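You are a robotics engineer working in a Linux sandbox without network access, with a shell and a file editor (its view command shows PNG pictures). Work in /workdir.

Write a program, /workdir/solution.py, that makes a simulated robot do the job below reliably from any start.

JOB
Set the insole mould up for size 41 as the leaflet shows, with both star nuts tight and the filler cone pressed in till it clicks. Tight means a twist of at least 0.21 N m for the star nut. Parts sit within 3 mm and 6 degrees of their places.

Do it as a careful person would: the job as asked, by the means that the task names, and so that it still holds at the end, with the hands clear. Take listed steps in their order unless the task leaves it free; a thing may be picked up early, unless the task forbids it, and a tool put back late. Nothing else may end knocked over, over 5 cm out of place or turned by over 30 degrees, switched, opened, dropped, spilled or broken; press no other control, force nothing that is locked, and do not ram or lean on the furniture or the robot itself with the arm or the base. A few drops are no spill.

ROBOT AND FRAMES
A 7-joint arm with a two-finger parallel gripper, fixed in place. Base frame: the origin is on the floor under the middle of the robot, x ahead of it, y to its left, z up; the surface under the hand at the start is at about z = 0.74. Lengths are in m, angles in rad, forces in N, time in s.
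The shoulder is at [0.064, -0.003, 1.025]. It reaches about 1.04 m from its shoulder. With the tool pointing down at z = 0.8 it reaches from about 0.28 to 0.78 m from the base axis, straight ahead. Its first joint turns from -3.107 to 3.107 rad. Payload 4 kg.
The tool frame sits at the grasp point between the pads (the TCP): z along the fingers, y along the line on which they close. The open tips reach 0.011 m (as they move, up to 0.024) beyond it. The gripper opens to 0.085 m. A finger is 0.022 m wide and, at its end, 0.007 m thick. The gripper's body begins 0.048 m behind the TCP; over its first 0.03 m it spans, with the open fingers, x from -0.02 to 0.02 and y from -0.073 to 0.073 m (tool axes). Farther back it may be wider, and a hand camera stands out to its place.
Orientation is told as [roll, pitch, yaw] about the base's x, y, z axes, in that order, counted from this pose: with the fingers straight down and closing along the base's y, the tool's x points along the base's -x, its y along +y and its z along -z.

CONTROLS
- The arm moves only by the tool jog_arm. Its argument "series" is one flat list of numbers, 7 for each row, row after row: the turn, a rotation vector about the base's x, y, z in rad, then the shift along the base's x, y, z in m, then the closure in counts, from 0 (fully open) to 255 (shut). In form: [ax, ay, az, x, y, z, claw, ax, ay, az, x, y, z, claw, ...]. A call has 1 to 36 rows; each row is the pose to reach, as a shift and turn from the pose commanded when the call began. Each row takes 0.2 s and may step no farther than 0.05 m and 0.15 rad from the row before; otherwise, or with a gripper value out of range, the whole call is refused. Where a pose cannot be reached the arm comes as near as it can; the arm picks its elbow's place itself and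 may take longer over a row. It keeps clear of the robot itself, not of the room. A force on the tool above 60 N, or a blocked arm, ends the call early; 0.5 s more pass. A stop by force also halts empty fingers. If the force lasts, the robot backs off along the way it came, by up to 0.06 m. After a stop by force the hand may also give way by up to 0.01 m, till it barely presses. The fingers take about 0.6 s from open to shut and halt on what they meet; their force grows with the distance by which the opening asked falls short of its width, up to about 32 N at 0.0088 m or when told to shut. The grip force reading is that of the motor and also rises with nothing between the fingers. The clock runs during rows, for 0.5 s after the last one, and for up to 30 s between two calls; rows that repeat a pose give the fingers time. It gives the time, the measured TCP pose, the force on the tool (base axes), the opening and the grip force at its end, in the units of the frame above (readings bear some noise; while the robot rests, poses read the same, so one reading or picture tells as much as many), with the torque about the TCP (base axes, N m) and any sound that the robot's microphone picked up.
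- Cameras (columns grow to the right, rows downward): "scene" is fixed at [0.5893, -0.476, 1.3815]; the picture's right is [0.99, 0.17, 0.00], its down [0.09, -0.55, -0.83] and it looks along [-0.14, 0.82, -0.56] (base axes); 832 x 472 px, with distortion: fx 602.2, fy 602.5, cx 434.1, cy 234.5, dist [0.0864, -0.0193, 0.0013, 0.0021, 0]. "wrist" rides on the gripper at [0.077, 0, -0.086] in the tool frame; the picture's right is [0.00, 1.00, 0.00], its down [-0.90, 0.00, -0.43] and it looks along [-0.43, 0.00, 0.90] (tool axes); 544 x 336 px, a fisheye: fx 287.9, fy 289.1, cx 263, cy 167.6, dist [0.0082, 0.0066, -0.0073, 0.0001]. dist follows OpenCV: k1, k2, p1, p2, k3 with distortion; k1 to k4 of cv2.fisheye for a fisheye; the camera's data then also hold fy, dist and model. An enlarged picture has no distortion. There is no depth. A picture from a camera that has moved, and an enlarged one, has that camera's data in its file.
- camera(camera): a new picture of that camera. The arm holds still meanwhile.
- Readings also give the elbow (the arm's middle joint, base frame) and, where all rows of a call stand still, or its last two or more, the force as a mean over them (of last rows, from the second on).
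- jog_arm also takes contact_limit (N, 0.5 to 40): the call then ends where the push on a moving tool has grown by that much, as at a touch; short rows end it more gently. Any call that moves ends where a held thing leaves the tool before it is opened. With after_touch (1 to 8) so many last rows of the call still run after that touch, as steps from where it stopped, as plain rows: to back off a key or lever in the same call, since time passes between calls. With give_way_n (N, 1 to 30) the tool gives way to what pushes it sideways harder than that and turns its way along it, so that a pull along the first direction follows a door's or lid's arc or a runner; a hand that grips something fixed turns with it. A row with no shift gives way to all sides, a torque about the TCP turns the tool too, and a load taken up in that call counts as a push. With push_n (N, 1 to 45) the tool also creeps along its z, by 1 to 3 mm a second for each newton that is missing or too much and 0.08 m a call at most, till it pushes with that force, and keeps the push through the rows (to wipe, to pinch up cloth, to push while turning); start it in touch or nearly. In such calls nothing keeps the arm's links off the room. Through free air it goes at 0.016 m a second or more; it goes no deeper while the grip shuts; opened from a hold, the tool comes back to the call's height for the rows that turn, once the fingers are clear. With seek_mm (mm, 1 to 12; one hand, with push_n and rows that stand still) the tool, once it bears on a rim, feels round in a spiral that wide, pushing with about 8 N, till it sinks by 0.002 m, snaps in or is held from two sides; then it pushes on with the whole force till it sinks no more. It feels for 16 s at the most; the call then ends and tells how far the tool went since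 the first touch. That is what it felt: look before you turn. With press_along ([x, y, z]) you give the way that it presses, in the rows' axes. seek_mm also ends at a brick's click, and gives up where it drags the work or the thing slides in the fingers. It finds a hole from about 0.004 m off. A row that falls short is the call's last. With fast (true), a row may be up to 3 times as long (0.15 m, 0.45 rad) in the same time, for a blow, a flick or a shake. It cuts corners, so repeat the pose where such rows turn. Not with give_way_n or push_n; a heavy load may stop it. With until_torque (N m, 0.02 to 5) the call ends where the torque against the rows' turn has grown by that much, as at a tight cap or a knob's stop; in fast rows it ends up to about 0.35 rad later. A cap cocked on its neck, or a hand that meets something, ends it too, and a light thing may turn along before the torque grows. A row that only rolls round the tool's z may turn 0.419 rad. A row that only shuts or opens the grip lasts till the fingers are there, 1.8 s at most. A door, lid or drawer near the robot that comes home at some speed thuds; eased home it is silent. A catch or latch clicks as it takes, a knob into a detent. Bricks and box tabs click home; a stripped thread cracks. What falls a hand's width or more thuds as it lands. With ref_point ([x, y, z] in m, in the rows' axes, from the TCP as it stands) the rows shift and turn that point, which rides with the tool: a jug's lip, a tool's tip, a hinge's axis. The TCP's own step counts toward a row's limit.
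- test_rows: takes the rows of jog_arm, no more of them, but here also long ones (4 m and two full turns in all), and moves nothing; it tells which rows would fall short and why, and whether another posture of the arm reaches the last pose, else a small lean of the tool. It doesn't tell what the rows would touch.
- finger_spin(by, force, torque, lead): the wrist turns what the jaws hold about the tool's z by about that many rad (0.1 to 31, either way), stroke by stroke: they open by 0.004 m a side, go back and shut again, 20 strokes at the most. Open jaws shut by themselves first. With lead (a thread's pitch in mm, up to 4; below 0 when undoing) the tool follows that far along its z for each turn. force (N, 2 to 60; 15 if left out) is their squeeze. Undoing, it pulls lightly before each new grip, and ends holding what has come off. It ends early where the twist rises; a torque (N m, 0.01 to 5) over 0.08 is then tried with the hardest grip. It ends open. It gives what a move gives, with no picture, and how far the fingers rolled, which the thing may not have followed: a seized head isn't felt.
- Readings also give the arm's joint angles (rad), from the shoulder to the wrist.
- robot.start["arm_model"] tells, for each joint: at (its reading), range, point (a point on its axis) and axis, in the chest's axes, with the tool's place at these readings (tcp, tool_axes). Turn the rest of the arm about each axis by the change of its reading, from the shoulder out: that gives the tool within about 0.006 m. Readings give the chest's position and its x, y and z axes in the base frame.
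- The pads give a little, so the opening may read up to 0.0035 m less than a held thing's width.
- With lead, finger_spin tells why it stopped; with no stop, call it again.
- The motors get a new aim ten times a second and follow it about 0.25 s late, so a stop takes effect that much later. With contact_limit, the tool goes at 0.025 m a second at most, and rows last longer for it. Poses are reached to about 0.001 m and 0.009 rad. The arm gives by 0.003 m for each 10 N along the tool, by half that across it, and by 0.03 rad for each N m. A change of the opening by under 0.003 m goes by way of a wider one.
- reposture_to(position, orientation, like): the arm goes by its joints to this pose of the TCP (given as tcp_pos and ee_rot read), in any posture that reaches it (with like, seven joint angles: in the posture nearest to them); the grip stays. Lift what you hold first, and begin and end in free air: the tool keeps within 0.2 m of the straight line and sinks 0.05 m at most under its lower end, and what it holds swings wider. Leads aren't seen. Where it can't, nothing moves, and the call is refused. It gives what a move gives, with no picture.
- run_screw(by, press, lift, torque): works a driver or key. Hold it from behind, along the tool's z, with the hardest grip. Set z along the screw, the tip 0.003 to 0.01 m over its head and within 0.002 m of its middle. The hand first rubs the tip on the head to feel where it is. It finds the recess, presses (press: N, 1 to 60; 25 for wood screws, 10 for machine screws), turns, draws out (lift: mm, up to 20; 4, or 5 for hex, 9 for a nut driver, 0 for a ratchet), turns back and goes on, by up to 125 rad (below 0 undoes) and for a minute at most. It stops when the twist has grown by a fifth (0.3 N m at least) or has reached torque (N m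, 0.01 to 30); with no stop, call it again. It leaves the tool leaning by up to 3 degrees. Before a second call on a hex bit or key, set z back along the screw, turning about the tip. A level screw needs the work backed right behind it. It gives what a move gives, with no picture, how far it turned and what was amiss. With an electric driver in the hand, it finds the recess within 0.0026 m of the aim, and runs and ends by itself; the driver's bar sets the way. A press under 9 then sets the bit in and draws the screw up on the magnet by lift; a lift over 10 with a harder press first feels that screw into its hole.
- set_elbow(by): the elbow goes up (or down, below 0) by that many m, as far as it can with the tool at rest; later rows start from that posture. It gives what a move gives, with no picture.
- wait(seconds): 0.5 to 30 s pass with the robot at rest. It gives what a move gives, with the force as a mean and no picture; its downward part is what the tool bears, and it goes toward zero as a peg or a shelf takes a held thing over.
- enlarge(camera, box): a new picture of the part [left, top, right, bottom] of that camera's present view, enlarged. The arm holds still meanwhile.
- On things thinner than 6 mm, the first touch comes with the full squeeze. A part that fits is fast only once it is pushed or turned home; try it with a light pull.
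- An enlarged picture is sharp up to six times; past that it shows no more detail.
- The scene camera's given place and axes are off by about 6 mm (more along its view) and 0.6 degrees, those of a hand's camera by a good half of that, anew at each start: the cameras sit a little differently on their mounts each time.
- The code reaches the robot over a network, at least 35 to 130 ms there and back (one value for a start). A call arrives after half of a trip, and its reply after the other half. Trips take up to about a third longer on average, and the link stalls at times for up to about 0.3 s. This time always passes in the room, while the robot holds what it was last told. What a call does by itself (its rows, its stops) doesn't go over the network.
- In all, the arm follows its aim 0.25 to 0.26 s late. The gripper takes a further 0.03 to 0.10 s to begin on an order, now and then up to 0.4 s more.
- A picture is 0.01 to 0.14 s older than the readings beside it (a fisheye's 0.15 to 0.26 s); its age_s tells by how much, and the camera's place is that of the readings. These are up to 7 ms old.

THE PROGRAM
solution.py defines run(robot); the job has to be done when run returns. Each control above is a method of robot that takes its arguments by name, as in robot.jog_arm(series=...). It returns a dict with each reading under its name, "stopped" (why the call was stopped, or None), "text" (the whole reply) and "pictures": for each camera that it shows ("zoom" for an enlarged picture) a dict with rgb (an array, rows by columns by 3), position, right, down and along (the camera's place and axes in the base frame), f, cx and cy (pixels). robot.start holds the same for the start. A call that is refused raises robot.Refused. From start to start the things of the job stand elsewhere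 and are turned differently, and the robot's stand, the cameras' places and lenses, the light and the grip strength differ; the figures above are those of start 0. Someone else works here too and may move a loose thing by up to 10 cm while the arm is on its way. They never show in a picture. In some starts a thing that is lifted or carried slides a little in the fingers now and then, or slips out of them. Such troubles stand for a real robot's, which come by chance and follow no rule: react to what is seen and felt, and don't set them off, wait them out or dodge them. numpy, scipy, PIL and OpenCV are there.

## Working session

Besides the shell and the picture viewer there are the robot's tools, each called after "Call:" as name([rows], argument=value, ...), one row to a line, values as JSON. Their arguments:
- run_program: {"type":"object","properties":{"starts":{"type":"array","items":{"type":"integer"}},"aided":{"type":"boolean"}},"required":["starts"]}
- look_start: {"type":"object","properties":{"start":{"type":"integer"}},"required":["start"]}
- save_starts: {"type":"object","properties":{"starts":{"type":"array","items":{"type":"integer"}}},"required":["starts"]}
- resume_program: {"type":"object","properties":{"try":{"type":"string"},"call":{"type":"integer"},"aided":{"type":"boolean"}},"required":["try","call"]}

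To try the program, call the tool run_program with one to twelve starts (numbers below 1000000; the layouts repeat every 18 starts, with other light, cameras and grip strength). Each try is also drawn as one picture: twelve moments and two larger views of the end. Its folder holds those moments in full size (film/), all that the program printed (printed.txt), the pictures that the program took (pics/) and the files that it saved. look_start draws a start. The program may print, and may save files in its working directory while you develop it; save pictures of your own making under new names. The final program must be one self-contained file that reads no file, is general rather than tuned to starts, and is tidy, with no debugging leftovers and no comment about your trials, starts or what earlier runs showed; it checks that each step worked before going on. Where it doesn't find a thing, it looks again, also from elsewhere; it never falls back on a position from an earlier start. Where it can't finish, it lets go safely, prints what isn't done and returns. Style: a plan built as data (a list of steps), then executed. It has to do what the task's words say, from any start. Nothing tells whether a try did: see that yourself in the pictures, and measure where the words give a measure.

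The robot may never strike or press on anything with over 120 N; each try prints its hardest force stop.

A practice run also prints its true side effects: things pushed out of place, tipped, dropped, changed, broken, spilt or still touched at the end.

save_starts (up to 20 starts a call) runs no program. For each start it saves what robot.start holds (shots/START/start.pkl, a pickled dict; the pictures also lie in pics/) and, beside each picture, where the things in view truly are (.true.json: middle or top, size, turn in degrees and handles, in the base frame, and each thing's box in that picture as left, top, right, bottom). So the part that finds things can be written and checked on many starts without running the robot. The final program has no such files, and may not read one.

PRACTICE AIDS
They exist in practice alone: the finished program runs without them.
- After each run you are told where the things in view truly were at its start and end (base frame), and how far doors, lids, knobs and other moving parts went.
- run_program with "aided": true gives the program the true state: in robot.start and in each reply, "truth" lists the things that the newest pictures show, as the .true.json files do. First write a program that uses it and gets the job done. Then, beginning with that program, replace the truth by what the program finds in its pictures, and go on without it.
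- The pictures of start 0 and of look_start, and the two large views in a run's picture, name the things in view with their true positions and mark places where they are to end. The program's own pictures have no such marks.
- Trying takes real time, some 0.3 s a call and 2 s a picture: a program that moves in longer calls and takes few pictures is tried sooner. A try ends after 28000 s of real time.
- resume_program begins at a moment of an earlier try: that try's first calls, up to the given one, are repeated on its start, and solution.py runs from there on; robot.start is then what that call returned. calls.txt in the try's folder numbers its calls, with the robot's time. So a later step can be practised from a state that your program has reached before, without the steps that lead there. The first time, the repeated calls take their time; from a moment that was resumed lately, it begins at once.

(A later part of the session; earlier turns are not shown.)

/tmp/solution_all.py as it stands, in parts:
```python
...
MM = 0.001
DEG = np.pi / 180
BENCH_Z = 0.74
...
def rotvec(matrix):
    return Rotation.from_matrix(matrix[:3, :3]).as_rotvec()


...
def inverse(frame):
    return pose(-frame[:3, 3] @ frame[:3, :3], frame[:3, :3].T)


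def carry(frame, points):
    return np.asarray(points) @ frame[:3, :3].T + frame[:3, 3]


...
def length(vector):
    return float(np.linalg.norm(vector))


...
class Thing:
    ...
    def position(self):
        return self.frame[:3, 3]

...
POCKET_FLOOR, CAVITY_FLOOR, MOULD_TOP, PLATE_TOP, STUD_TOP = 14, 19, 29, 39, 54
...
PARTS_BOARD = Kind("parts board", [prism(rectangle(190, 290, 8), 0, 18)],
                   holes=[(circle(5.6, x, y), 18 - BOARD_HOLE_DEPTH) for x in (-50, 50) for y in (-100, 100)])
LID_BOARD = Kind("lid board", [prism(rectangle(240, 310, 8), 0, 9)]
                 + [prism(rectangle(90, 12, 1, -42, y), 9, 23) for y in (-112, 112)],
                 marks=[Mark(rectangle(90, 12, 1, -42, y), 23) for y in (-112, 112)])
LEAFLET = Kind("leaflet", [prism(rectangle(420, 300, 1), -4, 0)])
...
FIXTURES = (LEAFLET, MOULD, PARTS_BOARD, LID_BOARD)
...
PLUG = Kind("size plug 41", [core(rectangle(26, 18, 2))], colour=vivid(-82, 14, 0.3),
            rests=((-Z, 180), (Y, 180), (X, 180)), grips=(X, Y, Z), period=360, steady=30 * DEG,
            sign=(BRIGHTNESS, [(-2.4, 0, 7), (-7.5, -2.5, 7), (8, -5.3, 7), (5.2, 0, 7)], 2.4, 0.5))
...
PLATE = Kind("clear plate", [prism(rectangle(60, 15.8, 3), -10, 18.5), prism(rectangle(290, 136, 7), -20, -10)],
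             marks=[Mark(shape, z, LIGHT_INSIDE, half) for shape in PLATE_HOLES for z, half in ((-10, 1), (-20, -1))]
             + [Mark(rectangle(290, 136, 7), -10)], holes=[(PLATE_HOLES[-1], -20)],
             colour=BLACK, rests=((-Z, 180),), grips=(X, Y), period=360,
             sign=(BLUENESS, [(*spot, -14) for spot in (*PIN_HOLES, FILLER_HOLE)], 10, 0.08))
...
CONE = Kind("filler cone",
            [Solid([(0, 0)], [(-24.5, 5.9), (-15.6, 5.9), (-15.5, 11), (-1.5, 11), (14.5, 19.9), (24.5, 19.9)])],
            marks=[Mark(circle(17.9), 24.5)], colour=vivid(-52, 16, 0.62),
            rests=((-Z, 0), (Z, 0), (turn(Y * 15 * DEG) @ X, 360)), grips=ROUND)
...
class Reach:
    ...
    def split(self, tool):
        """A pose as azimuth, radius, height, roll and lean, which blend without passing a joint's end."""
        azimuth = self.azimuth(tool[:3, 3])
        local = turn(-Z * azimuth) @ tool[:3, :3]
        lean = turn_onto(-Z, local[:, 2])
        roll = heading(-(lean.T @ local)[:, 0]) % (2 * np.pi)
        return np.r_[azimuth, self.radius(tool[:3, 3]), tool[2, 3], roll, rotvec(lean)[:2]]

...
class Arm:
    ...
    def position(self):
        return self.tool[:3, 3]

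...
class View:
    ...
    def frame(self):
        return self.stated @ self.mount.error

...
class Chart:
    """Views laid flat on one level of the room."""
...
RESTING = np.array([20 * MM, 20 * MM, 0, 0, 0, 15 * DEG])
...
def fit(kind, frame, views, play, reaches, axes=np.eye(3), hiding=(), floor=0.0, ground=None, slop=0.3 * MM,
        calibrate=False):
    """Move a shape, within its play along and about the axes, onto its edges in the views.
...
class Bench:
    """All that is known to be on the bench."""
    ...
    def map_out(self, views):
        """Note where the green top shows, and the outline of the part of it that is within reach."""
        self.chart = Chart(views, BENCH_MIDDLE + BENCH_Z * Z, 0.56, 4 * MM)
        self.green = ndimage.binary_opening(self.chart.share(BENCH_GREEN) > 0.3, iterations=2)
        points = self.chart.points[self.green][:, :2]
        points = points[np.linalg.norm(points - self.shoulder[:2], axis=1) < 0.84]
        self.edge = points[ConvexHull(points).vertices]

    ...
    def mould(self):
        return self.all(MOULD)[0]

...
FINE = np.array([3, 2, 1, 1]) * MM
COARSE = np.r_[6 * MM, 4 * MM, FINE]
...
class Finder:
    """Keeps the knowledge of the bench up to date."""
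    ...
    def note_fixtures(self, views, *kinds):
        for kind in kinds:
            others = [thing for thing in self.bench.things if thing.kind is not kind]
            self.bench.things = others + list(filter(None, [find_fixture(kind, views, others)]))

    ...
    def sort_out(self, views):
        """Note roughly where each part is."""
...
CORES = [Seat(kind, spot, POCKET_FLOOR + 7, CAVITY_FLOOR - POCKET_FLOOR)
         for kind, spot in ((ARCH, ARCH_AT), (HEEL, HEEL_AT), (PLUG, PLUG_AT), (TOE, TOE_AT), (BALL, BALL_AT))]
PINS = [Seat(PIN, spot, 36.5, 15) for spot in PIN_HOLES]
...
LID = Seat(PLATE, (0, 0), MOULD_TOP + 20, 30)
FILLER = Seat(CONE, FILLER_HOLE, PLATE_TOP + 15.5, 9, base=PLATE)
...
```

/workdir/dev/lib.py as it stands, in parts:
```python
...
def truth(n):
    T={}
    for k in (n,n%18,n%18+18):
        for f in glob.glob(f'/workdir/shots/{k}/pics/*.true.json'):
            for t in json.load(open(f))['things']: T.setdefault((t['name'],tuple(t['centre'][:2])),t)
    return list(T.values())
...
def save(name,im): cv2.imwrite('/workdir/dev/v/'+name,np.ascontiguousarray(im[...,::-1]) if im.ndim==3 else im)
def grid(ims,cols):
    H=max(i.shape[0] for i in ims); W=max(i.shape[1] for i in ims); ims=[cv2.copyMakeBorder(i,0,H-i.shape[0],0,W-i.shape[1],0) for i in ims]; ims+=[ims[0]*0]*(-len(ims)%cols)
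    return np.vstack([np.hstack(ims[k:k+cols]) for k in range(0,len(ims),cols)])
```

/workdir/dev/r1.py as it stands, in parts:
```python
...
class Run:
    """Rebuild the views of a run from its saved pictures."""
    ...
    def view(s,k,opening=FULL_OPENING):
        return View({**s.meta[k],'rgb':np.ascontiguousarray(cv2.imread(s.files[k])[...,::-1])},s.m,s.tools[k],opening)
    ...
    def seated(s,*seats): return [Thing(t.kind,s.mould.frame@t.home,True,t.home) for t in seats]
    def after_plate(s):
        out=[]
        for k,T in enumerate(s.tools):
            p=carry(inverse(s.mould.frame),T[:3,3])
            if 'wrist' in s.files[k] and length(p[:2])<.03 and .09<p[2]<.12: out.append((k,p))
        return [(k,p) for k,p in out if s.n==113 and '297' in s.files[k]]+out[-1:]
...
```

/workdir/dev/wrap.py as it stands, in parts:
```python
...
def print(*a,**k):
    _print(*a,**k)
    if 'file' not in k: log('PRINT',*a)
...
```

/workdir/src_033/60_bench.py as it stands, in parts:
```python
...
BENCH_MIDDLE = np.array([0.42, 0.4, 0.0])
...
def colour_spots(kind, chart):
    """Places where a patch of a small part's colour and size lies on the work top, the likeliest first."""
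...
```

View /workdir/dev/v/s1.png

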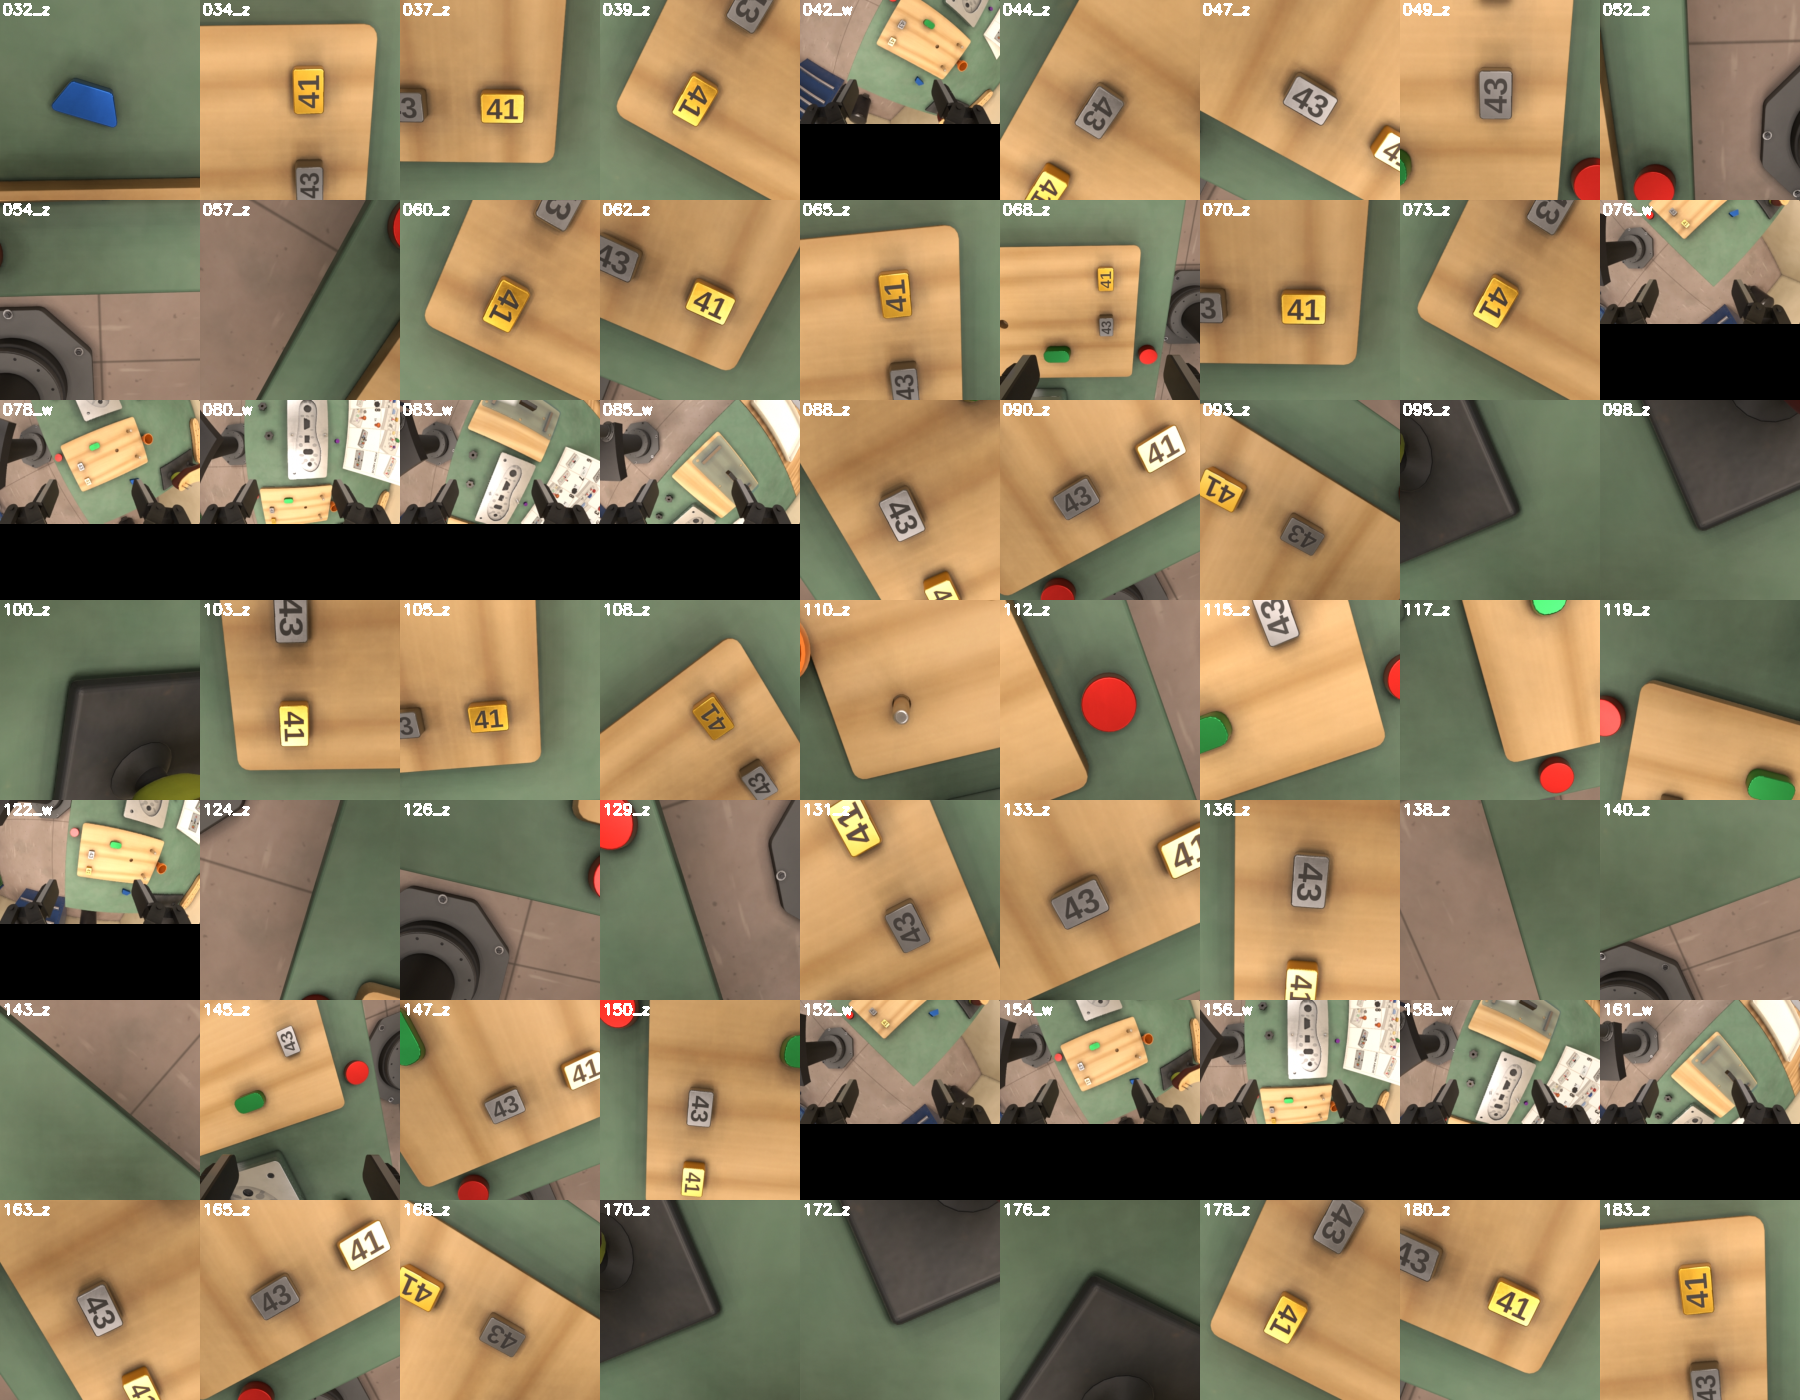

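```bash
cd /workdir; cat > dev/s2.py <<'EOF'
exec(open('/workdir/dev/r1.py').read().split("if __name__")[0])
import multiprocessing as mp
class P: pass
def finder(r):
    p=P(); p.arm=p.camera=None; p.reach=r.reach; p.bench=Bench(r.reach.shoulder); f=Finder(p); f.bench.things=[r.leaf,r.mould]
    f.note_fixtures(r.V,LEAFLET,PARTS_BOARD,LID_BOARD); return f
def job(d):
    r=Run(d); f=finder(r); f.sort_out(r.V); T=truth(r.n); o=d[-12:]
    for t in f.bench.things:
        if t.kind in FIXTURES: continue
        w={'size plug 41':'gold','size plug 43':'grey','clear plate':'plate'}.get(t.kind.name,t.kind.name)
        c=[x for x in T if w in x['name']]
        if not c: o+=f' ?{w}'; continue
        e=min(length((t.position-x['centre'])[:2]) for x in c)
        if e>.03: o+=f' | {t.kind.name} {e*1e3:.0f} at {t.position[:2]*1e3}'
    return o
if __name__=='__main__':
  cv2.setNumThreads(1)
  with mp.Pool(3) as Q:
    for o in Q.imap(job,sorted(glob.glob(sys.argv[1]))): print(o,flush=True)
EOF
nproc; time python dev/s2.py '/workdir/runs/03[56]_start*'; cat src/50_vision.py
```

```text
2
035_start113
035_start124
035_start125
035_start126
035_start127
035_start128
035_start129
036_start130
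036_start131 | size plug 41 578 at [355. 655.] | guide pin 201 at [566.92 128.88] | guide pin 202 at [496.32 199.71] | size plug 43 209 at [676.81 309.02]
036_start132
036_start133
036_start134
036_start135
036_start136
036_start137
036_start138
036_start139 | size plug 41 581 at [435. 595.] | guide pin 201 at [627.35  59.45] | guide pin 201 at [554.54 127.99] | size plug 43 209 at [731.45 242.99]
036_start140
036_start141
# ---------------------------------------------------------------- fitting shapes to pictures

TONE_WEIGHTS = np.float32([1, 1, 0.6])
RESTING = np.array([20 * MM, 20 * MM, 0, 0, 0, 15 * DEG])
MOUNT_PLAY = np.array([3 * MM, 3 * MM, 6 * MM, 0.4 * DEG, 0.4 * DEG, 0.4 * DEG])


def edge_search(view, area, points, across, roles, reach):
    """For each model edge: how far across it the picture's edge lies, and how plain that is (0 to 1)."""
    pixels = view.project(points)
    step = view.project(points + across * reach / 10) - pixels
    stride = np.linalg.norm(step, axis=1) + 1e-6
    softness = max(1.0, 1.6 * view.focal[0] / 1700)
    line_pixels = pixels[:, None] + np.arange(-12, 13)[:, None] * step[:, None]
    profile = view.sample(view.tones(max(0.8 * np.median(stride), 0.6 * softness)), line_pixels)
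    change = (profile[:, 4:] - profile[:, :-4]) * np.maximum(1, 0.9 * softness / stride)[:, None, None]
    contrast = np.linalg.norm(change * TONE_WEIGHTS, axis=2)
    contrast *= np.select([roles[:, None] == DARK_INSIDE, roles[:, None] == LIGHT_INSIDE],
                          [change[..., 2] > 0, change[..., 2] < 0.02], 1)
    inner = contrast[:, 1:-1]
    peaks = (inner >= contrast[:, :-2]) & (inner > contrast[:, 2:])
    best = (peaks * np.sqrt(inner) * np.exp(-(np.arange(-9, 10) / 12) ** 2)).argmax(1)
    rows = np.arange(len(points))
    before, top, after = (contrast[rows, best + k] for k in range(3))
    offset = (best - 9 + np.clip(0.5 * (after - before) / (2 * top - before - after + 1e-6), -1, 1)) * reach / 10
    usable = view.sample(area, line_pixels[:, [6, 18]]).min(1) > 0.5
    return offset, ramp(top, 0.02, 0.1) * peaks[rows, best], usable


def fit(kind, frame, views, play, reaches, axes=np.eye(3), hiding=(), floor=0.0, ground=None, slop=0.3 * MM,
        calibrate=False):
    """Move a shape, within its play along and about the axes, onto its edges in the views.

    Gives the pose and the share of the edges that is found there.
    """
    mount = views[0].mount
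    areas = [view.open_area(hiding, 0.008) for view in views]
    play = np.r_[play, MOUNT_PLAY * calibrate] + 1e-9
    state = np.r_[np.zeros(6), mount.offsets]
    moved = frame
    for reach in (*reaches, None):
        slopes, gaps, weights, support = [], [], [], []
        for view, area in zip(views, areas):
            points, across, roles = kind.edges(moved, view.eye)
            if not len(points):
                return frame, 0.0
            grain = max(slop, 0.6 / view.scale(moved[:3, 3]))
            span = max(reach or 0, 4 * grain)
            offset, plain, usable = edge_search(view, area, points, across, roles, span)
            usable &= ground.shows(points, view.eye) if ground else points[:, 2] > floor
            support.extend((plain * ramp(abs(offset), 2.5 * grain, 1.2 * grain))[usable])
            camera = view.frame[:3, :3]
            slope = np.c_[across @ axes, np.cross(points - moved[:3, 3], across) @ axes,
                          -across @ camera, -np.cross(points - view.eye, across) @ camera]
            slopes.append(slope[usable] / (span / 4))
            gaps.append(offset[usable] / (span / 4))
            weights.append(plain[usable])
        if reach is None:
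            return moved, float(sum(support) / max(len(support), 20))
        slope, gap, weight = np.vstack(slopes) * play, np.concatenate(gaps), np.concatenate(weights)
        known = np.where(play > 1e-8, state / play, 0)
        change = np.zeros(12)
        for width in (4, 2, 1, 1):
            trust = 0.3 * weight / (1 + ((gap - slope @ change) / width) ** 2) ** 2
            change = np.linalg.solve((slope.T * trust) @ slope + np.eye(12), slope.T @ (trust * gap) - known)
        state = state + change * play
        moved = pose(frame[:3, 3] + axes @ state[:3], turn(axes @ state[3:6]) @ frame[:3, :3])
        if calibrate:
            mount.offsets = state[6:]


def colour_match(kind, frame, view):
    """How well the shape's border parts its colour from the surroundings, from 0 to 1."""
    if kind.colour is None or kind is PLATE:
        return 1.0
    points, across, roles = kind.edges(frame, view.eye)
    points, across, tones = points[roles == BORDER], across[roles == BORDER], view.tones()
    if not len(points):
        return 0.0
    inner, outer = (kind.colour(view.sample(tones, view.project(points + across * gap))) for gap in (-2 * MM, 2 * MM))
    return float(np.clip(inner.mean() - 0.7 * outer.mean(), 0, 1))


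def sign_match(kind, frame, view):
    """How well the part's lettering or holes show where this pose puts them, from 0 to 1."""
    if kind.sign is None:
        return 1.0
    tone, spots, size, depth = kind.sign
    spots = np.array(spots) * MM
    if unit(view.eye - frame[:3, 3]) @ frame[:3, 2] < 0.5:
        return 0.4
    ring = at_height(outline(*circle(size * MM))[0], 0)
    tones = view.tones(0.15 * size * MM * view.scale(frame[:3, 3]))[..., tone].copy()
    middles, rings = view.project(carry(frame, spots)), view.project(carry(frame, spots[:, None] + ring))
    dips = np.median(view.sample(tones, rings), axis=1) - view.sample(tones, middles)
    return float(np.mean(np.where(view.sample(view.open_area(), middles) > 0.5, ramp(dips, 0, depth), 0.2)))


def right_way_round(kind, frame, views, former):
    """Of the poses with the same outline, the one that the lettering or holes speak for, or else the former one."""
    if kind.sign is None:
        return frame
    flips = (0 * Z, Z) if kind is PLATE else (0 * Z, Z, X, Y)
    frames = [frame @ pose(rotation=turn(np.pi * axis)) for axis in flips]
    return max(frames, key=lambda frame: sum(sign_match(kind, frame, view) for view in views)
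               + 0.01 * frame[:3, 2] @ former[:3, 2])


def stances(kind, place, floor):
    """The poses in which a part can rest on a level, at that place."""
    for down, period in kind.rests:
        for yaw in np.arange(0, period * DEG or 1e-3, min(10 * DEG, 5 * MM / kind.radius)):
            rotation = turn(Z * yaw) @ turn_onto(down, -Z)
            yield pose((*place[:2], floor + kind.height(rotation)), rotation)


def search_shape(kind, view, frames, half):
    """Try each pose within half of its place; gives the two that match best for each way of lying."""
    centre = frames[0][:3, 3]
    chart = Chart([view], centre, half + 1.2 * kind.radius + 6 * MM, max(0.7 * MM, 1 / view.scale(centre)))
    tones, weight = chart.layers[0]
    seen = cv2.erode(np.float32(weight > 0), np.ones((7, 7)))
    slopes = [ndimage.gaussian_filter(tones * TONE_WEIGHTS, (1, 1, 0), order=order) for order in ((1, 0, 0), (0, 1, 0))]
    edge_maps = []
    for angle in np.arange(8) * np.pi / 8:
        along, aside = (np.linalg.norm(slopes[0] * np.cos(way) + slopes[1] * np.sin(way), axis=2)
                        for way in (angle, angle + np.pi / 2))
        edge_maps.append(seen * np.maximum(along - aside, 0) / (along + 0.025))
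    colour_map = chart.share(kind.colour) / 2 if kind.colour else None
    results = {}
    for frame in frames:
        points, across, roles = kind.edges(frame, view.eye)
        stretch = (centre[2] - view.eye[2]) / (points[:, 2:] - view.eye[2])
        flat = view.eye + (points - view.eye) * stretch - frame[:3, 3] * (1, 1, 0)
        sectors = np.int32(np.round(np.arctan2(across[:, 1], across[:, 0]) * 8 / np.pi)) % 8
        scores = chart.sweep([edge_maps[k] for k in sectors], flat, np.full(len(flat), 1 / (len(flat) + 12)), half)
        if kind.colour:
            rim, out = flat[roles == BORDER][::2], across[roles == BORDER][::2] * 2 * MM
            signs = np.repeat([1, -1], len(rim)) / len(rim)
            scores += 0.6 * chart.sweep(itertools.repeat(colour_map), np.vstack([rim - out, rim + out]), signs, half)
        place = chart.place(scores, np.unravel_index(scores.argmax(), scores.shape))
        best = pose((*place[:2], frame[2, 3]), frame[:3, :3])
        results.setdefault(tuple(frame[2, :3].round()), []).append((scores.max(), best))
    return [frame for found in results.values() for _, frame in sorted(found, key=lambda result: -result[0])[:2]]


real	0m58.698s
user	1m46.189s
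sys	0m4.428s
```

```bash
cd /workdir; cat src/60_bench.py; cat > dev/s3.py <<'EOF'
exec(open('/workdir/dev/s2.py').read().split("def job")[0])
for d in ('036_start131','036_start139'):
    r=Run('/workdir/runs/'+d); f=finder(r); f.bench.map_out(r.V)
    chart=Chart(r.V,BENCH_MIDDLE+Z*(BENCH_Z+16*MM),.56,2.5*MM,[r.leaf])
    print(d,[(round(s,2),p[:2]*1e3) for s,p in colour_spots(PLUG,chart)[:4]],[t['centre'] for t in truth(r.n) if 'gold' in t['name'] or 'plate' in t['name']])
save('s3.png',grid([r.V[k].rgb for k in (0,1,3,4)],2))
EOF
python dev/s3.py
```

```text
# ---------------------------------------------------------------- finding things on the bench

BENCH_MIDDLE = np.array([0.42, 0.4, 0.0])


def border_test(shape, z, gap, colour):
    """Samples (colour, z, points, weights) that tell a patch of a colour from its surroundings; sizes in mm."""
    points, normals = outline(*shape, step=np.ptp(shape[0], axis=0).sum() / 16)
    signs = np.repeat([1, -1], len(points)) / len(points)
    return colour, z, np.vstack([points - gap * normals, points + gap * normals]), signs


def leaflet_test():
    tests = [(PALE, 0, [(x, y) for y in (10, -14) for x in range(-190, 191, 38)], np.repeat([1, -1], 11) / 22)]
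    for z in (30, 90):
        tests.append((PALE, z, [(x, z / np.tan(62 * DEG)) for x in (-200, -100, 0, 100, 200, -225, 225)],
                      np.array([2, 1, 1, 1, 2, -3, -3]) / 24))
    return tests


PATTERNS = {
    LEAFLET: leaflet_test(),
    MOULD: [border_test(rectangle(310, 144, 8), MOULD_TOP, 8, PALE),
            (DARK_GREY, CAVITY_FLOOR, [HEEL_AT, ARCH_AT, PLUG_AT, BALL_AT, TOE_AT], np.full(5, 0.1))],
    PARTS_BOARD: [border_test(rectangle(190, 290, 8), 15, 8, WOOD)],
    LID_BOARD: [border_test(rectangle(240, 310, 8), 7, 8, not_green)],
    PLATE: [border_test(rectangle(66, 22, 3), 55, 7, BLACK)],
}


def search_pattern(kind, views, hiding, keep=3):
    """Level poses at which a large thing's pattern of colours shows, the likeliest first."""
    cell = 3 * MM if kind is PLATE else 5 * MM
    charts = {z: Chart(views, BENCH_MIDDLE + Z * (BENCH_Z + z * MM), 0.62 if kind is PLATE else 0.74, cell, hiding)
              for _, z, _, _ in PATTERNS[kind]}
    tests = [(charts[z], charts[z].share(colour), at_height(np.array(points) * MM, 0), weights)
             for colour, z, points, weights in PATTERNS[kind]]
    yaws = np.arange(0, 360 if kind in (LEAFLET, MOULD) else 180, 6 if kind is PLATE else 3) * DEG
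    best, best_yaw = -np.inf, 0
    for yaw in yaws:
        scores = sum(chart.sweep(itertools.repeat(image), points @ turn(Z * yaw).T, weights, 0.52)
                     for chart, image, points, weights in tests)
        best, best_yaw = np.maximum(scores, best), np.where(scores > best, yaw, best_yaw)
    peaks = tests[0][0].peaks(best, 40 * MM)
    return [flat_pose(*place[:2], BENCH_Z, best_yaw[index]) for _, place, index in peaks[:keep]]


def find_fixture(kind, views, hiding=()):
    """The large thing of that kind, fitted to the views; None if it does not show."""
    stance = LEAFLET_STANCE if kind is LEAFLET else np.eye(4)
    results = []
    for rank, frame in enumerate(search_pattern(kind, views, hiding)):
        for flip in (0, np.pi)[:1 if kind is LEAFLET else 2]:
            start = frame @ flat_pose(0, 0, 0, flip) @ stance
            found, support = fit(kind, start, views, RESTING, np.array([14, 10, 6, 4]) * MM, hiding=hiding, slop=2 * MM)
            results.append((support * 0.85 ** rank, found))
    quality, frame = max(results, key=lambda result: result[0], default=(0, None))
    return Thing(kind, frame) if quality > 0.4 else None


def colour_spots(kind, chart):
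    """Places where a patch of a small part's colour and size lies on the work top, the likeliest first."""
    reach = round((kind.radius + 14 * MM) / chart.cell)
    distance = np.hypot(*np.mgrid[-reach:reach + 1, -reach:reach + 1]) * chart.cell
    disc, ring = (np.float32(mask / mask.sum()) for mask in
                  (distance < 0.5 * kind.radius, (distance > kind.radius + 5 * MM) & (distance < reach * chart.cell)))
    patch = np.where(chart.weight > 0.05, (chart.share(kind.colour or STEEL) + 1) / 2, 0)
    on_work_top = ramp(cv2.filter2D(chart.work_top, -1, ring), 0.2, 0.7)
    scores = (cv2.filter2D(patch, -1, disc) - cv2.filter2D(patch, -1, ring)) * (0.3 + 0.7 * on_work_top)
    return [(score, place) for score, place, _ in chart.peaks(scores, 22 * MM) if score > 0.15]


036_start131 [(0.43, array([355., 655.])), (0.35, array([747.5, 280. ])), (0.33, array([142.5, 470. ])), (0.32, array([565. ,  82.5]))] [[0.571, 0.119, 0.765], [0.149, 0.676, 0.783]]
036_start139 [(0.63, array([435., 595.])), (0.51, array([632.5,  47.5])), (0.44, array([410. , 627.5])), (0.4, array([692.5, 317.5]))] [[0.633, 0.049, 0.765], [0.225, 0.627, 0.783]]
```

```bash
cd /workdir; cat > dev/s4.py <<'EOF'
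exec(open('/workdir/dev/r1.py').read().split("if __name__")[0])
import multiprocessing as mp
def job(d):
    r=Run(d); o=d[-12:]; M=r.mould.frame
    ks=[k for k,T in enumerate(r.tools) if 'zoom' in r.files[k] and length((carry(M@FILLER.home,(0,0,0))-T[:3,3])[:2])<.06 and T[2,3]<.9]
    k=ks[-1]; v=r.view(k,48*MM); H=M@FILLER.home
    G,s=fit(CONE,H,[v],RESTING,COARSE,floor=BENCH_Z+PLATE_TOP*MM)
    o+=f" cone {r.files[k][-12:-9]} s{s:.2f} d{carry(inverse(H),G[:3,3])[:2]*1e3}"
    for k,p in r.after_plate()[-1:]:
        v=r.view(k,22*MM); H=r.mould.frame@LID.home; hid=[t for t in r.seated(*CORES,*PINS) if length(t.position-v.eye)<length(H[:3,3]-v.eye)]
        G,s=fit(PLATE,H,[v],RESTING,FINE,floor=BENCH_Z+CAVITY_FLOOR*MM,hiding=hid)
        o+=f" | plate {r.files[k][-13:-10]} z{p[2]*1e3:.0f} s{s:.2f} d{carry(inverse(H),G[:3,3])[:2]*1e3} a{rotvec(inverse(H)@G)[2]/DEG:.2f}"
    return o
if __name__=='__main__':
  cv2.setNumThreads(1)
  with mp.Pool(2) as P:
    for o in P.imap(job,sorted(glob.glob(sys.argv[1]))): print(o,flush=True)
EOF
python dev/s4.py '/workdir/runs/03[56]_start*'
```

```text
035_start113 cone 397 s0.98 d[ 2.   -1.26] | plate 293 z103 s0.46 d[ 1.97 -0.39] a-0.51
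035_start124 cone 406 s0.97 d[-0.42 -0.02] | plate 295 z99 s0.61 d[-0.  1.] a-0.60
035_start125 cone 403 s1.00 d[-0.21 -0.76] | plate 286 z101 s0.65 d[-0.44  0.83] a-0.14
035_start126 cone 379 s0.98 d[-0.32 -0.69] | plate 272 z103 s0.59 d[-0.22 -0.85] a-0.22
035_start127 cone 475 s0.96 d[ 1.27 -0.17] | plate 309 z103 s0.64 d[ 0.5  -0.07] a-0.01
035_start128 cone 448 s1.00 d[ 1.15 -0.75] | plate 342 z104 s0.57 d[0.91 0.27] a-0.29
035_start129 cone 376 s0.96 d[ 0.75 -0.09] | plate 278 z106 s0.66 d[-0.19  0.5 ] a-0.09
036_start130 cone 539 s1.00 d[2.86 0.84] | plate 410 z100 s0.51 d[ 1.02 -0.63] a0.45
036_start131 cone 579 s0.98 d[ 1.43 -1.76] | plate 444 z101 s0.54 d[1.76 0.28] a-0.86
036_start132 cone 437 s0.98 d[-0.33 -0.9 ] | plate 337 z102 s0.63 d[-0.42  0.12] a-0.71
036_start133 cone 416 s0.99 d[-0.35 -0.9 ] | plate 299 z108 s0.54 d[-0.76 -1.12] a-0.20
036_start134 cone 471 s0.99 d[-0.07 -1.32] | plate 340 z101 s0.57 d[-0.46 -1.37] a-0.78
036_start135 cone 406 s0.98 d[ 0.06 -2.02] | plate 301 z101 s0.67 d[ 0.27 -0.6 ] a-0.58
036_start136 cone 392 s0.99 d[0.42 0.01] | plate 289 z108 s0.60 d[0.24 0.33] a-0.30
036_start137 cone 414 s0.97 d[-0.37 -0.02] | plate 305 z104 s0.72 d[0.2  1.17] a-0.55
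036_start138 cone 400 s0.98 d[ 0.93 -0.16] | plate 286 z101 s0.55 d[ 1.54 -0.22] a0.21
036_start139 cone 610 s0.85 d[0.53 0.13] | plate 480 z101 s0.63 d[0.8  1.03] a-0.06
036_start140 cone 436 s0.98 d[-0.04 -0.67] | plate 342 z102 s0.68 d[0.01 0.73] a-0.52
036_start141 cone 473 s0.98 d[ 1.47 -1.4 ] | plate 372 z102 s0.68 d[1.58 0.05] a-0.34
```

```bash
cd /workdir; ls runs | tr '\n' ' '; echo; for d in runs/032_start113 runs/032_start120 runs/032_start123; do [ -f $d/trace.txt ] && { echo == $d; awk '/place clear plate/{p=1} /place star nut/{if(p)exit} p' $d/trace.txt | cut -c1-190; }; done
```

```text
002_start16 003_start16 004_start16 005_start16 006_start12 007_start0 008_start0 008_start3 009_start19 009_start21 009_start24 010_start24 012_start19 012_start24 012_start31 012_start33 013_start18 013_start20 013_start21 013_start22 013_start23 013_start25 013_start26 013_start27 013_start28 013_start32 013_start34 013_start35 014_start9 015_start9 016_start9 017_start9 018_start38 018_start42 018_start45 019_start55 019_start56 019_start60 019_start63 020_start54 020_start57 020_start58 020_start59 020_start61 020_start62 020_start64 020_start65 020_start67 020_start68 020_start69 020_start71 021_start72 021_start73 021_start74 021_start75 021_start77 021_start78 021_start80 021_start82 021_start84 021_start86 021_start87 021_start88 022_start72 022_start73 022_start74 022_start75 022_start77 022_start78 022_start80 022_start84 022_start87 022_start88 023_start78 024_start78 025_start78 026_start78 027_start80 028_start84 029_start88 030_start100 030_start101 030_start102 030_start103 030_start104 030_start105 030_start106 030_start107 030_start108 030_start109 030_start110 030_start111 031_start40 031_start41 031_start43 031_start44 031_start46 031_start47 031_start50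 031_start52 032_start112 032_start113 032_start114 032_start115 032_start116 032_start117 032_start118 032_start119 032_start120 032_start121 032_start122 032_start123 035_start113 035_start124 035_start125 035_start126 035_start127 035_start128 035_start129 036_start130 036_start131 036_start132 036_start133 036_start134 036_start135 036_start136 036_start137 036_start138 036_start139 036_start140 036_start141 
```

```bash
cd /workdir; sed -n 100,321p src/70_world.py
```

```text
        return self.inland(place) > (-15 if kind in DRAB else -50) * MM

    def all(self, *kinds):
        return [thing for thing in self.things if thing.kind in kinds]

    @property
    def mould(self):
        return self.all(MOULD)[0]

    @property
    def seated(self):
        return [thing for thing in self.things if thing.seat is not None]

    @property
    def loose(self):
        return [thing for thing in self.things if thing.seat is None and thing.kind not in FIXTURES]

    def move_mould(self, frame):
        self.mould.frame = frame
        for thing in self.seated:
            thing.frame = frame @ thing.seat

    def relief(self, without=None):
        return Relief([thing for thing in self.things if thing is not without], self.shoulder)

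    def ground(self, without=None):
        """The relief of the large things alone, on which the small ones may lie."""
        plates = [plate for plate in self.all(PLATE) if plate is not without and (plate.seen or plate.seat is not None)]
        return Relief(self.all(*FIXTURES) + plates, self.shoulder)

    def free_spot(self, part):
        """A place on the bare bench with room for the hand: in easy reach, away from the edge and near the part."""
        points = self.chart.points
        away, radius = (np.linalg.norm((points - point)[..., :2], axis=2) for point in (part.position, self.shoulder))
        bare = (self.green | (away < 25 * MM)) & (self.relief(part).under(points) < BENCH_Z + MM)
        room = ndimage.distance_transform_edt(bare) * self.chart.cell
        merit = (6 * np.minimum(room, 75 * MM) + 2 * np.minimum(self.inland(points), 0.14)
                 - 2 * np.maximum(abs(radius - 0.52) - 0.08, 0) - 0.15 * away)
        return points[np.unravel_index(merit.argmax(), merit.shape)] * (1, 1, 0) + BENCH_Z * Z


# ---------------------------------------------------------------- planning a grip

PAD_HALF = 11 * MM
PITCHES = np.array([-52, -45, -37, -30, -25, -20, -15, -10, -5, 0, 5, 10, 15, 20, 25, 30, 37, 45, 52]) * DEG
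DEPTHS = np.array([2.7, 4, 5, 6, 7, 8.5, 10, 12, 15, 19, 24]) * MM
OVER_FLOOR = np.array([0.5, 1.6]) * MM  # heights of the tips' lowest corner in the deepest grips
SLIDES = np.array([0, -5, 5, -8, 8]) * MM
GAP_TO_LEAVE = 6 * MM
HOVER = 9 * MM
BACK_OFF = 35 * MM
MOST_LEAN = 60 * DEG


@dataclass
class Room:
    """The space that the finger tips keep under them and (in mm) aside, and how much wider they open."""
    under: float
    aside: int
    gap: float
    cost: float


ROOMS = (Room(1.4 * MM, NEAR, 13 * MM, 0), Room(0, NEAR, 7 * MM, 2.5), Room(0, 0, 5 * MM, 5))


@dataclass
class Move:
    """How to take a part from where it lies to a goal."""
    cost: float
    width: float
    opening: float
    grip: np.ndarray  # the part's pose in the tool frame
    goal: np.ndarray


def backed(tool, distance=BACK_OFF):
    return tool @ pose(-distance * Z)


def contact_patch(solid, across):
    """The width between pads that close along a line, and points midway between where they meet the solid."""
    along = solid.skin @ across
    first = X if abs(across[2]) > 0.5 else cross(across, Z)
    basis = np.array([first, cross(first, across)])
    faces = solid.skin[along < along.min() + 0.1 * MM], solid.skin[along > along.max() - 0.1 * MM]
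    side = min(faces, key=len) @ basis.T
    steps = [np.linspace(low, high, 1 + round((high - low) / MM)) for low, high in zip(side.min(0), side.max(0))]
    points = np.array(list(itertools.product(*steps))) @ basis + across * (along.min() + along.max()) / 2
    return np.ptp(along), points[solid.distance(points) < 0.3 * MM]


def grips(part):
    """Ways to take hold of the part as it lies, each as a cost, a width and the tool's pose."""
    down, floor = -part.frame[2, :3], part.kind.height(part.frame)
    for across in part.kind.grips:
        if abs(across @ down) > 0.5:
            continue
        width, patch = contact_patch(part.kind.solids[0], across)
        middle = patch.mean(0)
        straight = Z * np.sign(down[2]) if abs(down[2]) > 0.9 else unit(down - (down @ across) * across)
        for pitch, slide in itertools.product(PITCHES, SLIDES):
            axis = turn(across * pitch) @ straight
            side = cross(across, axis)
            sideways, deep = (patch - middle) @ side - slide, (patch - middle) @ axis
            corner = (middle + slide * side + deep.min() * axis) @ down + PAD_HALF * abs(side @ down)
            depths = np.r_[DEPTHS, (floor - corner - OVER_FLOOR) / (axis @ down)]
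            for depth in depths[depths < np.ptp(deep) + 7 * MM]:
                tip = deep.min() + depth
                bites = np.minimum(tip - deep, PAD_HALF - abs(sideways))
                covered = patch[bites >= 0]
                if bites.max() < 2.5 * MM or length(np.ptp(covered, axis=0)) < 3.5 * MM:
                    continue
                cost = 3 * MM / bites.max() + 3 * MM / length(np.ptp(covered, axis=0)) + abs(slide) / (60 * MM) - depth
                position = middle + slide * side + (tip - tip_reach(width)) * axis
                for way in (1, -1):
                    yield cost, width, part.frame @ pose(position, np.c_[way * side, way * across, axis])


def rough_grips(part, outward):
    """Like grips, but from above and along any line, so that the part may turn as the fingers shut."""
    for lean, yaw in itertools.product(np.array([0, 15, 30]) * DEG, np.arange(0, 360, 7.5) * DEG):
        rotation = turn(lean * cross(outward, Z)) @ hand_down(yaw)
        local = (part.skin - part.position) @ rotation
        for slide in np.arange(-16, 17, 2) * MM:
            slab = local[abs(local[:, 0] - slide) < PAD_HALF - 2 * MM]
            if len(slab) < 20 or np.ptp(slab[:, 1]) > 60 * MM:
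                continue
            low, high = slab[:, 1].min(), slab[:, 1].max()
            left, right = slab[slab[:, 1] < low + 0.2 * MM], slab[slab[:, 1] > high - 0.2 * MM]
            widest, skew = max(left[:, 2].min(), right[:, 2].min()), length((left.mean(0) - right.mean(0))[::2])
            for bite in DEPTHS[:6]:
                position = part.position + rotation @ (slide, (low + high) / 2, widest + bite - tip_reach(high - low))
                yield 5 * MM / bite + skew / (10 * MM) + abs(slide) / (40 * MM), high - low, pose(position, rotation)


def tip_corners(widths, gap):
    """For each width, the corners of the space that the finger tips sweep as they open by the gap."""
    corners = [(np.full_like(widths, x), way * (widths / 2 + out), tip_reach(widths))
               for x in (-PAD_HALF, PAD_HALF) for out in (0, gap / 2 + 7 * MM) for way in (1, -1)]
    return np.array(corners).transpose(2, 0, 1)


class Planner:
    """Picks grips that keep the hand within reach and clear of the things on the bench."""

    def __init__(self, relief, reach, tool):
        self.relief, self.reach, self.tool = relief, reach, tool

    def rate(self, tools, widths, room):
        """The cost of each pose of the hand as it opens; infinite where it is plainly impossible."""
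        lean, spare = np.arccos(np.clip(-tools[:, 2, 2], -1, 1)), self.reach.spare(tools)
        points = tip_corners(widths, room.gap) @ tools[:, :3, :3].transpose(0, 2, 1) + tools[:, None, :3, 3]
        near, around = (self.relief.gap(points, aside).min(1) for aside in (room.aside, AROUND))
        cost = 0.5 * (lean / (40 * DEG)) ** 2 + 0.2 * ramp(spare, 25 * MM, 0) + 0.1 * (around < 0)
        return np.where((lean < MOST_LEAN) & (spare > 0) & (near > room.under), cost, np.inf)

    def workable(self, tool, width, room, rise):
        hands = (tool, width), (tool, width + room.gap), (backed(tool), width + room.gap)
        return (min(map(self.reach.slack, (tool, shifted(tool, rise * Z), backed(tool, 15 * MM)))) > 0
                and all(self.relief.clears(*hand, room.under, room.aside) for hand in hands))

    def move_with(self, room, part, options, goals, rise):
        costs, widths, picks = map(np.array, zip(*options))
        costs += room.cost + self.rate(picks, widths, room) - 0.01 * picks[:, :3, 0] @ self.tool[:3, 0]
        for miss in part.misses:
            costs += 0.3 * ramp((picks[:, :3, :3] * miss).sum((1, 2)), 2.6, 3)
        costs, widths, picks = (array[np.isfinite(costs)] for array in (costs, widths, picks))

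        @lru_cache(maxsize=None)
        def can_take(index):
            hand = carry(backed(picks[index], -2 * MM), hand_skin(round(widths[index] / MM) + 4)[0])
            return self.workable(picks[index], widths[index], room, 15 * MM) and part.distance(hand).min() > 0

        motions, leaving = [goal @ inverse(part.frame) for _, goal in goals], replace(room, gap=GAP_TO_LEAVE)
        totals = np.array([costs + cost + self.rate(motion @ picks, widths, leaving) - 0.01 * motion[0, 0]
                           for (cost, _), motion in zip(goals, motions)])
        for flat in np.argsort(totals, axis=None)[:np.isfinite(totals).sum()]:
            choice, index = np.unravel_index(flat, totals.shape)
            if can_take(index) and self.workable(motions[choice] @ picks[index], widths[index], leaving, rise):
                return Move(totals[choice, index], widths[index], widths[index] + room.gap,
                            inverse(picks[index]) @ part.frame, goals[choice][1])
        return None

    def move(self, part, options, goals, rise=HOVER):
        """The best of the grips that works where the part lies and at one of the goals (cost, pose), or None.

        At the goal the hand must also reach that much higher.
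        """
        options = list(options)
        moves = (self.move_with(room, part, options, goals, rise) for room in ROOMS if options and goals)
        return next(filter(None, moves), None)


def stagings(part, spot, inward):
    """Poses (with costs) in which to put a part down at a spot, the cheaper the nearer they leave it to upright."""
    kind, down = part.kind, -part.frame[2, :3]
    if kind.two_sided and down[2] > 0:
        rests = [rest * (1, 1, -1) for rest, _ in kind.rests]
    else:
        rests = [rest for rest, _ in kind.rests]
    upright, goals = rests[0], []
    for rest in rests:
        tilt = angle_between(rest, upright)
        if tilt > angle_between(down, upright) + 0.3 or (rest is upright and not kind.steady):
            continue
        for lean in {0, kind.steady / 2, kind.steady} if rest is upright and angle_between(down, rest) > 1 else {0}:
            held_down = turn(unit(cross(rest, down)) * lean) @ rest
            rotation = turn_onto(part.frame[:3, :3] @ held_down, -Z) @ part.frame[:3, :3]
            for yaw in np.arange(0, 360, 30) * DEG:
                turned = turn(Z * yaw) @ rotation
                facing = np.sin(tilt) * (1 - turned @ -upright @ inward) * (not kind.two_sided)
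                goals.append((2 * tilt + lean + 0.4 * facing, pose(spot + kind.height(turned) * Z, turned)))
    return goals


def shunts(part, spot):
    """Poses (with costs) in which to put a part down at a spot, lying as it does now."""
    rotations = [turn(Z * yaw * DEG) @ part.frame[:3, :3] for yaw in range(0, 360, 30)]
    return [(0, pose(spot + part.kind.height(rotation) * Z, rotation)) for rotation in rotations]
```

```bash
cd /workdir; ls runs/0[23]*/trace.txt | wc -l; for d in runs/030_start10[2-5] runs/031_start41; do [ -f $d/trace.txt ] && { echo == $d; awk '/place clear plate/{p=1} /place star nut/{if(p)exit} p' $d/trace.txt | grep -v 'recognise\|examine' | tail -32 | cut -c1-170; }; done
```

```text
48
== runs/031_start41
 515 #322  pick clear plate(149.3 676.1 780.6 y42.1 t0.3) Move(c0.34 w16 lean>0 goal(426.5 468.9 789.0 y-44.8 t0.0))
 522 #325   confirm clear plate(149.3 676.1 780.6 y42.1 t0.3)
 522 #326    fit confirm clear plate s0.68 d [-0.6 -1.2  0. ] [-0.  -0.  -0.1] err[-0.2 -1.1 -2.4] y42 t0
 522 #326    -> confirm True
 526 #329   settle 1 [-0.2 -0.2  0.4] [ 3.  -0.1 -0.1] w29.1
 528 #331   -> pick True
 528 #331  insert clear plate
 533 #332   mould_is_in_place
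 533 #333    fit mould_is_in_place mould s1.00 d [ 0.3 -0.6 -0. ] [ 0.  0. -0.] err[  0.7  -0.7 -27. ] y-45 t0
 533 #333    -> mould_is_in_place True
 533 #333   hover (426.5 468.9 789.0 y-44.8 t0.0) 0.0300 mould(426.5 468.9 740.0 y-44.8 t0.0)
 536 #336    fit measure_grip clear plate s0.41 d [ 1.6 -0.1 -0. ] [-0.   0.   0.4] err[-0.2  0.2 -2.4] y-45 t0
 536 #336    GRIP [ 1.7 -0.1 -1.7] [-0.1  1.8  0.4] err[-0.1  0.2 -0.6] y-45 t0
 536 #336    fit hover mould s1.00 d [ 0.2 -0.1  0. ] [-0. -0.  0.] err[  0.6  -0.2 -27. ] y-45 t0
 540 #339    settle 3 [ 0.1 -0.5 -0.3] [-5.8  6.9  5.6] w16.2
 540 #339    -> hover (426.6 468.8 789.0 y-44.8 t0.0)
 540 #339   press (426.6 468.8 789.0 y-44.8 t0.0) 0.0300
 540 #339    lower (426.6 468.8 789.0 y-44.8 t0.0) 3
 545 #340     * jog_arm {'contact_limit': 3} stopped in row 21: the force on the tool changed by as much as was asked; the commanded po  [426.1 469.5 823.2] F [0.5, -1.0,
 545 #340     -> lower 0.0165
 545 #340    lower (426.6 468.8 789.0 y-44.8 t0.0) 3
 546 #341     * jog_arm {'contact_limit': 3} stopped in row 4: the force on the tool changed by as much as was asked; the commanded pos  [425.3 469.2 820.9] F [0.4, -1.2,
 546 #341     -> lower 0.0142
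 546 #341    lower (426.6 468.8 789.0 y-44.8 t0.0) 5
 550 #342     * jog_arm {'contact_limit': 5} stopped in row 15: the force on the tool changed by as much as was asked; the commanded po  [425.1 470.5 806. ] F [0.5, -0.5,
 550 #342     -> lower -0.0007
 550 #342    -> press -0.0007
 550 #342   -> insert (426.3 469.4 789.0 y-44.8 t0.0)
 550 #342  let_go
 553 #345  sits clear plate(426.3 469.4 789.0 y-44.8 t0.0) .
 553 #345   fit sits clear plate s0.63 d [ 0.5 -0.9 -0. ] [-0. -0. -0.] err[ 0.8 -1.5 -0. ] y-45 t0
 553 #345   -> sits True
```

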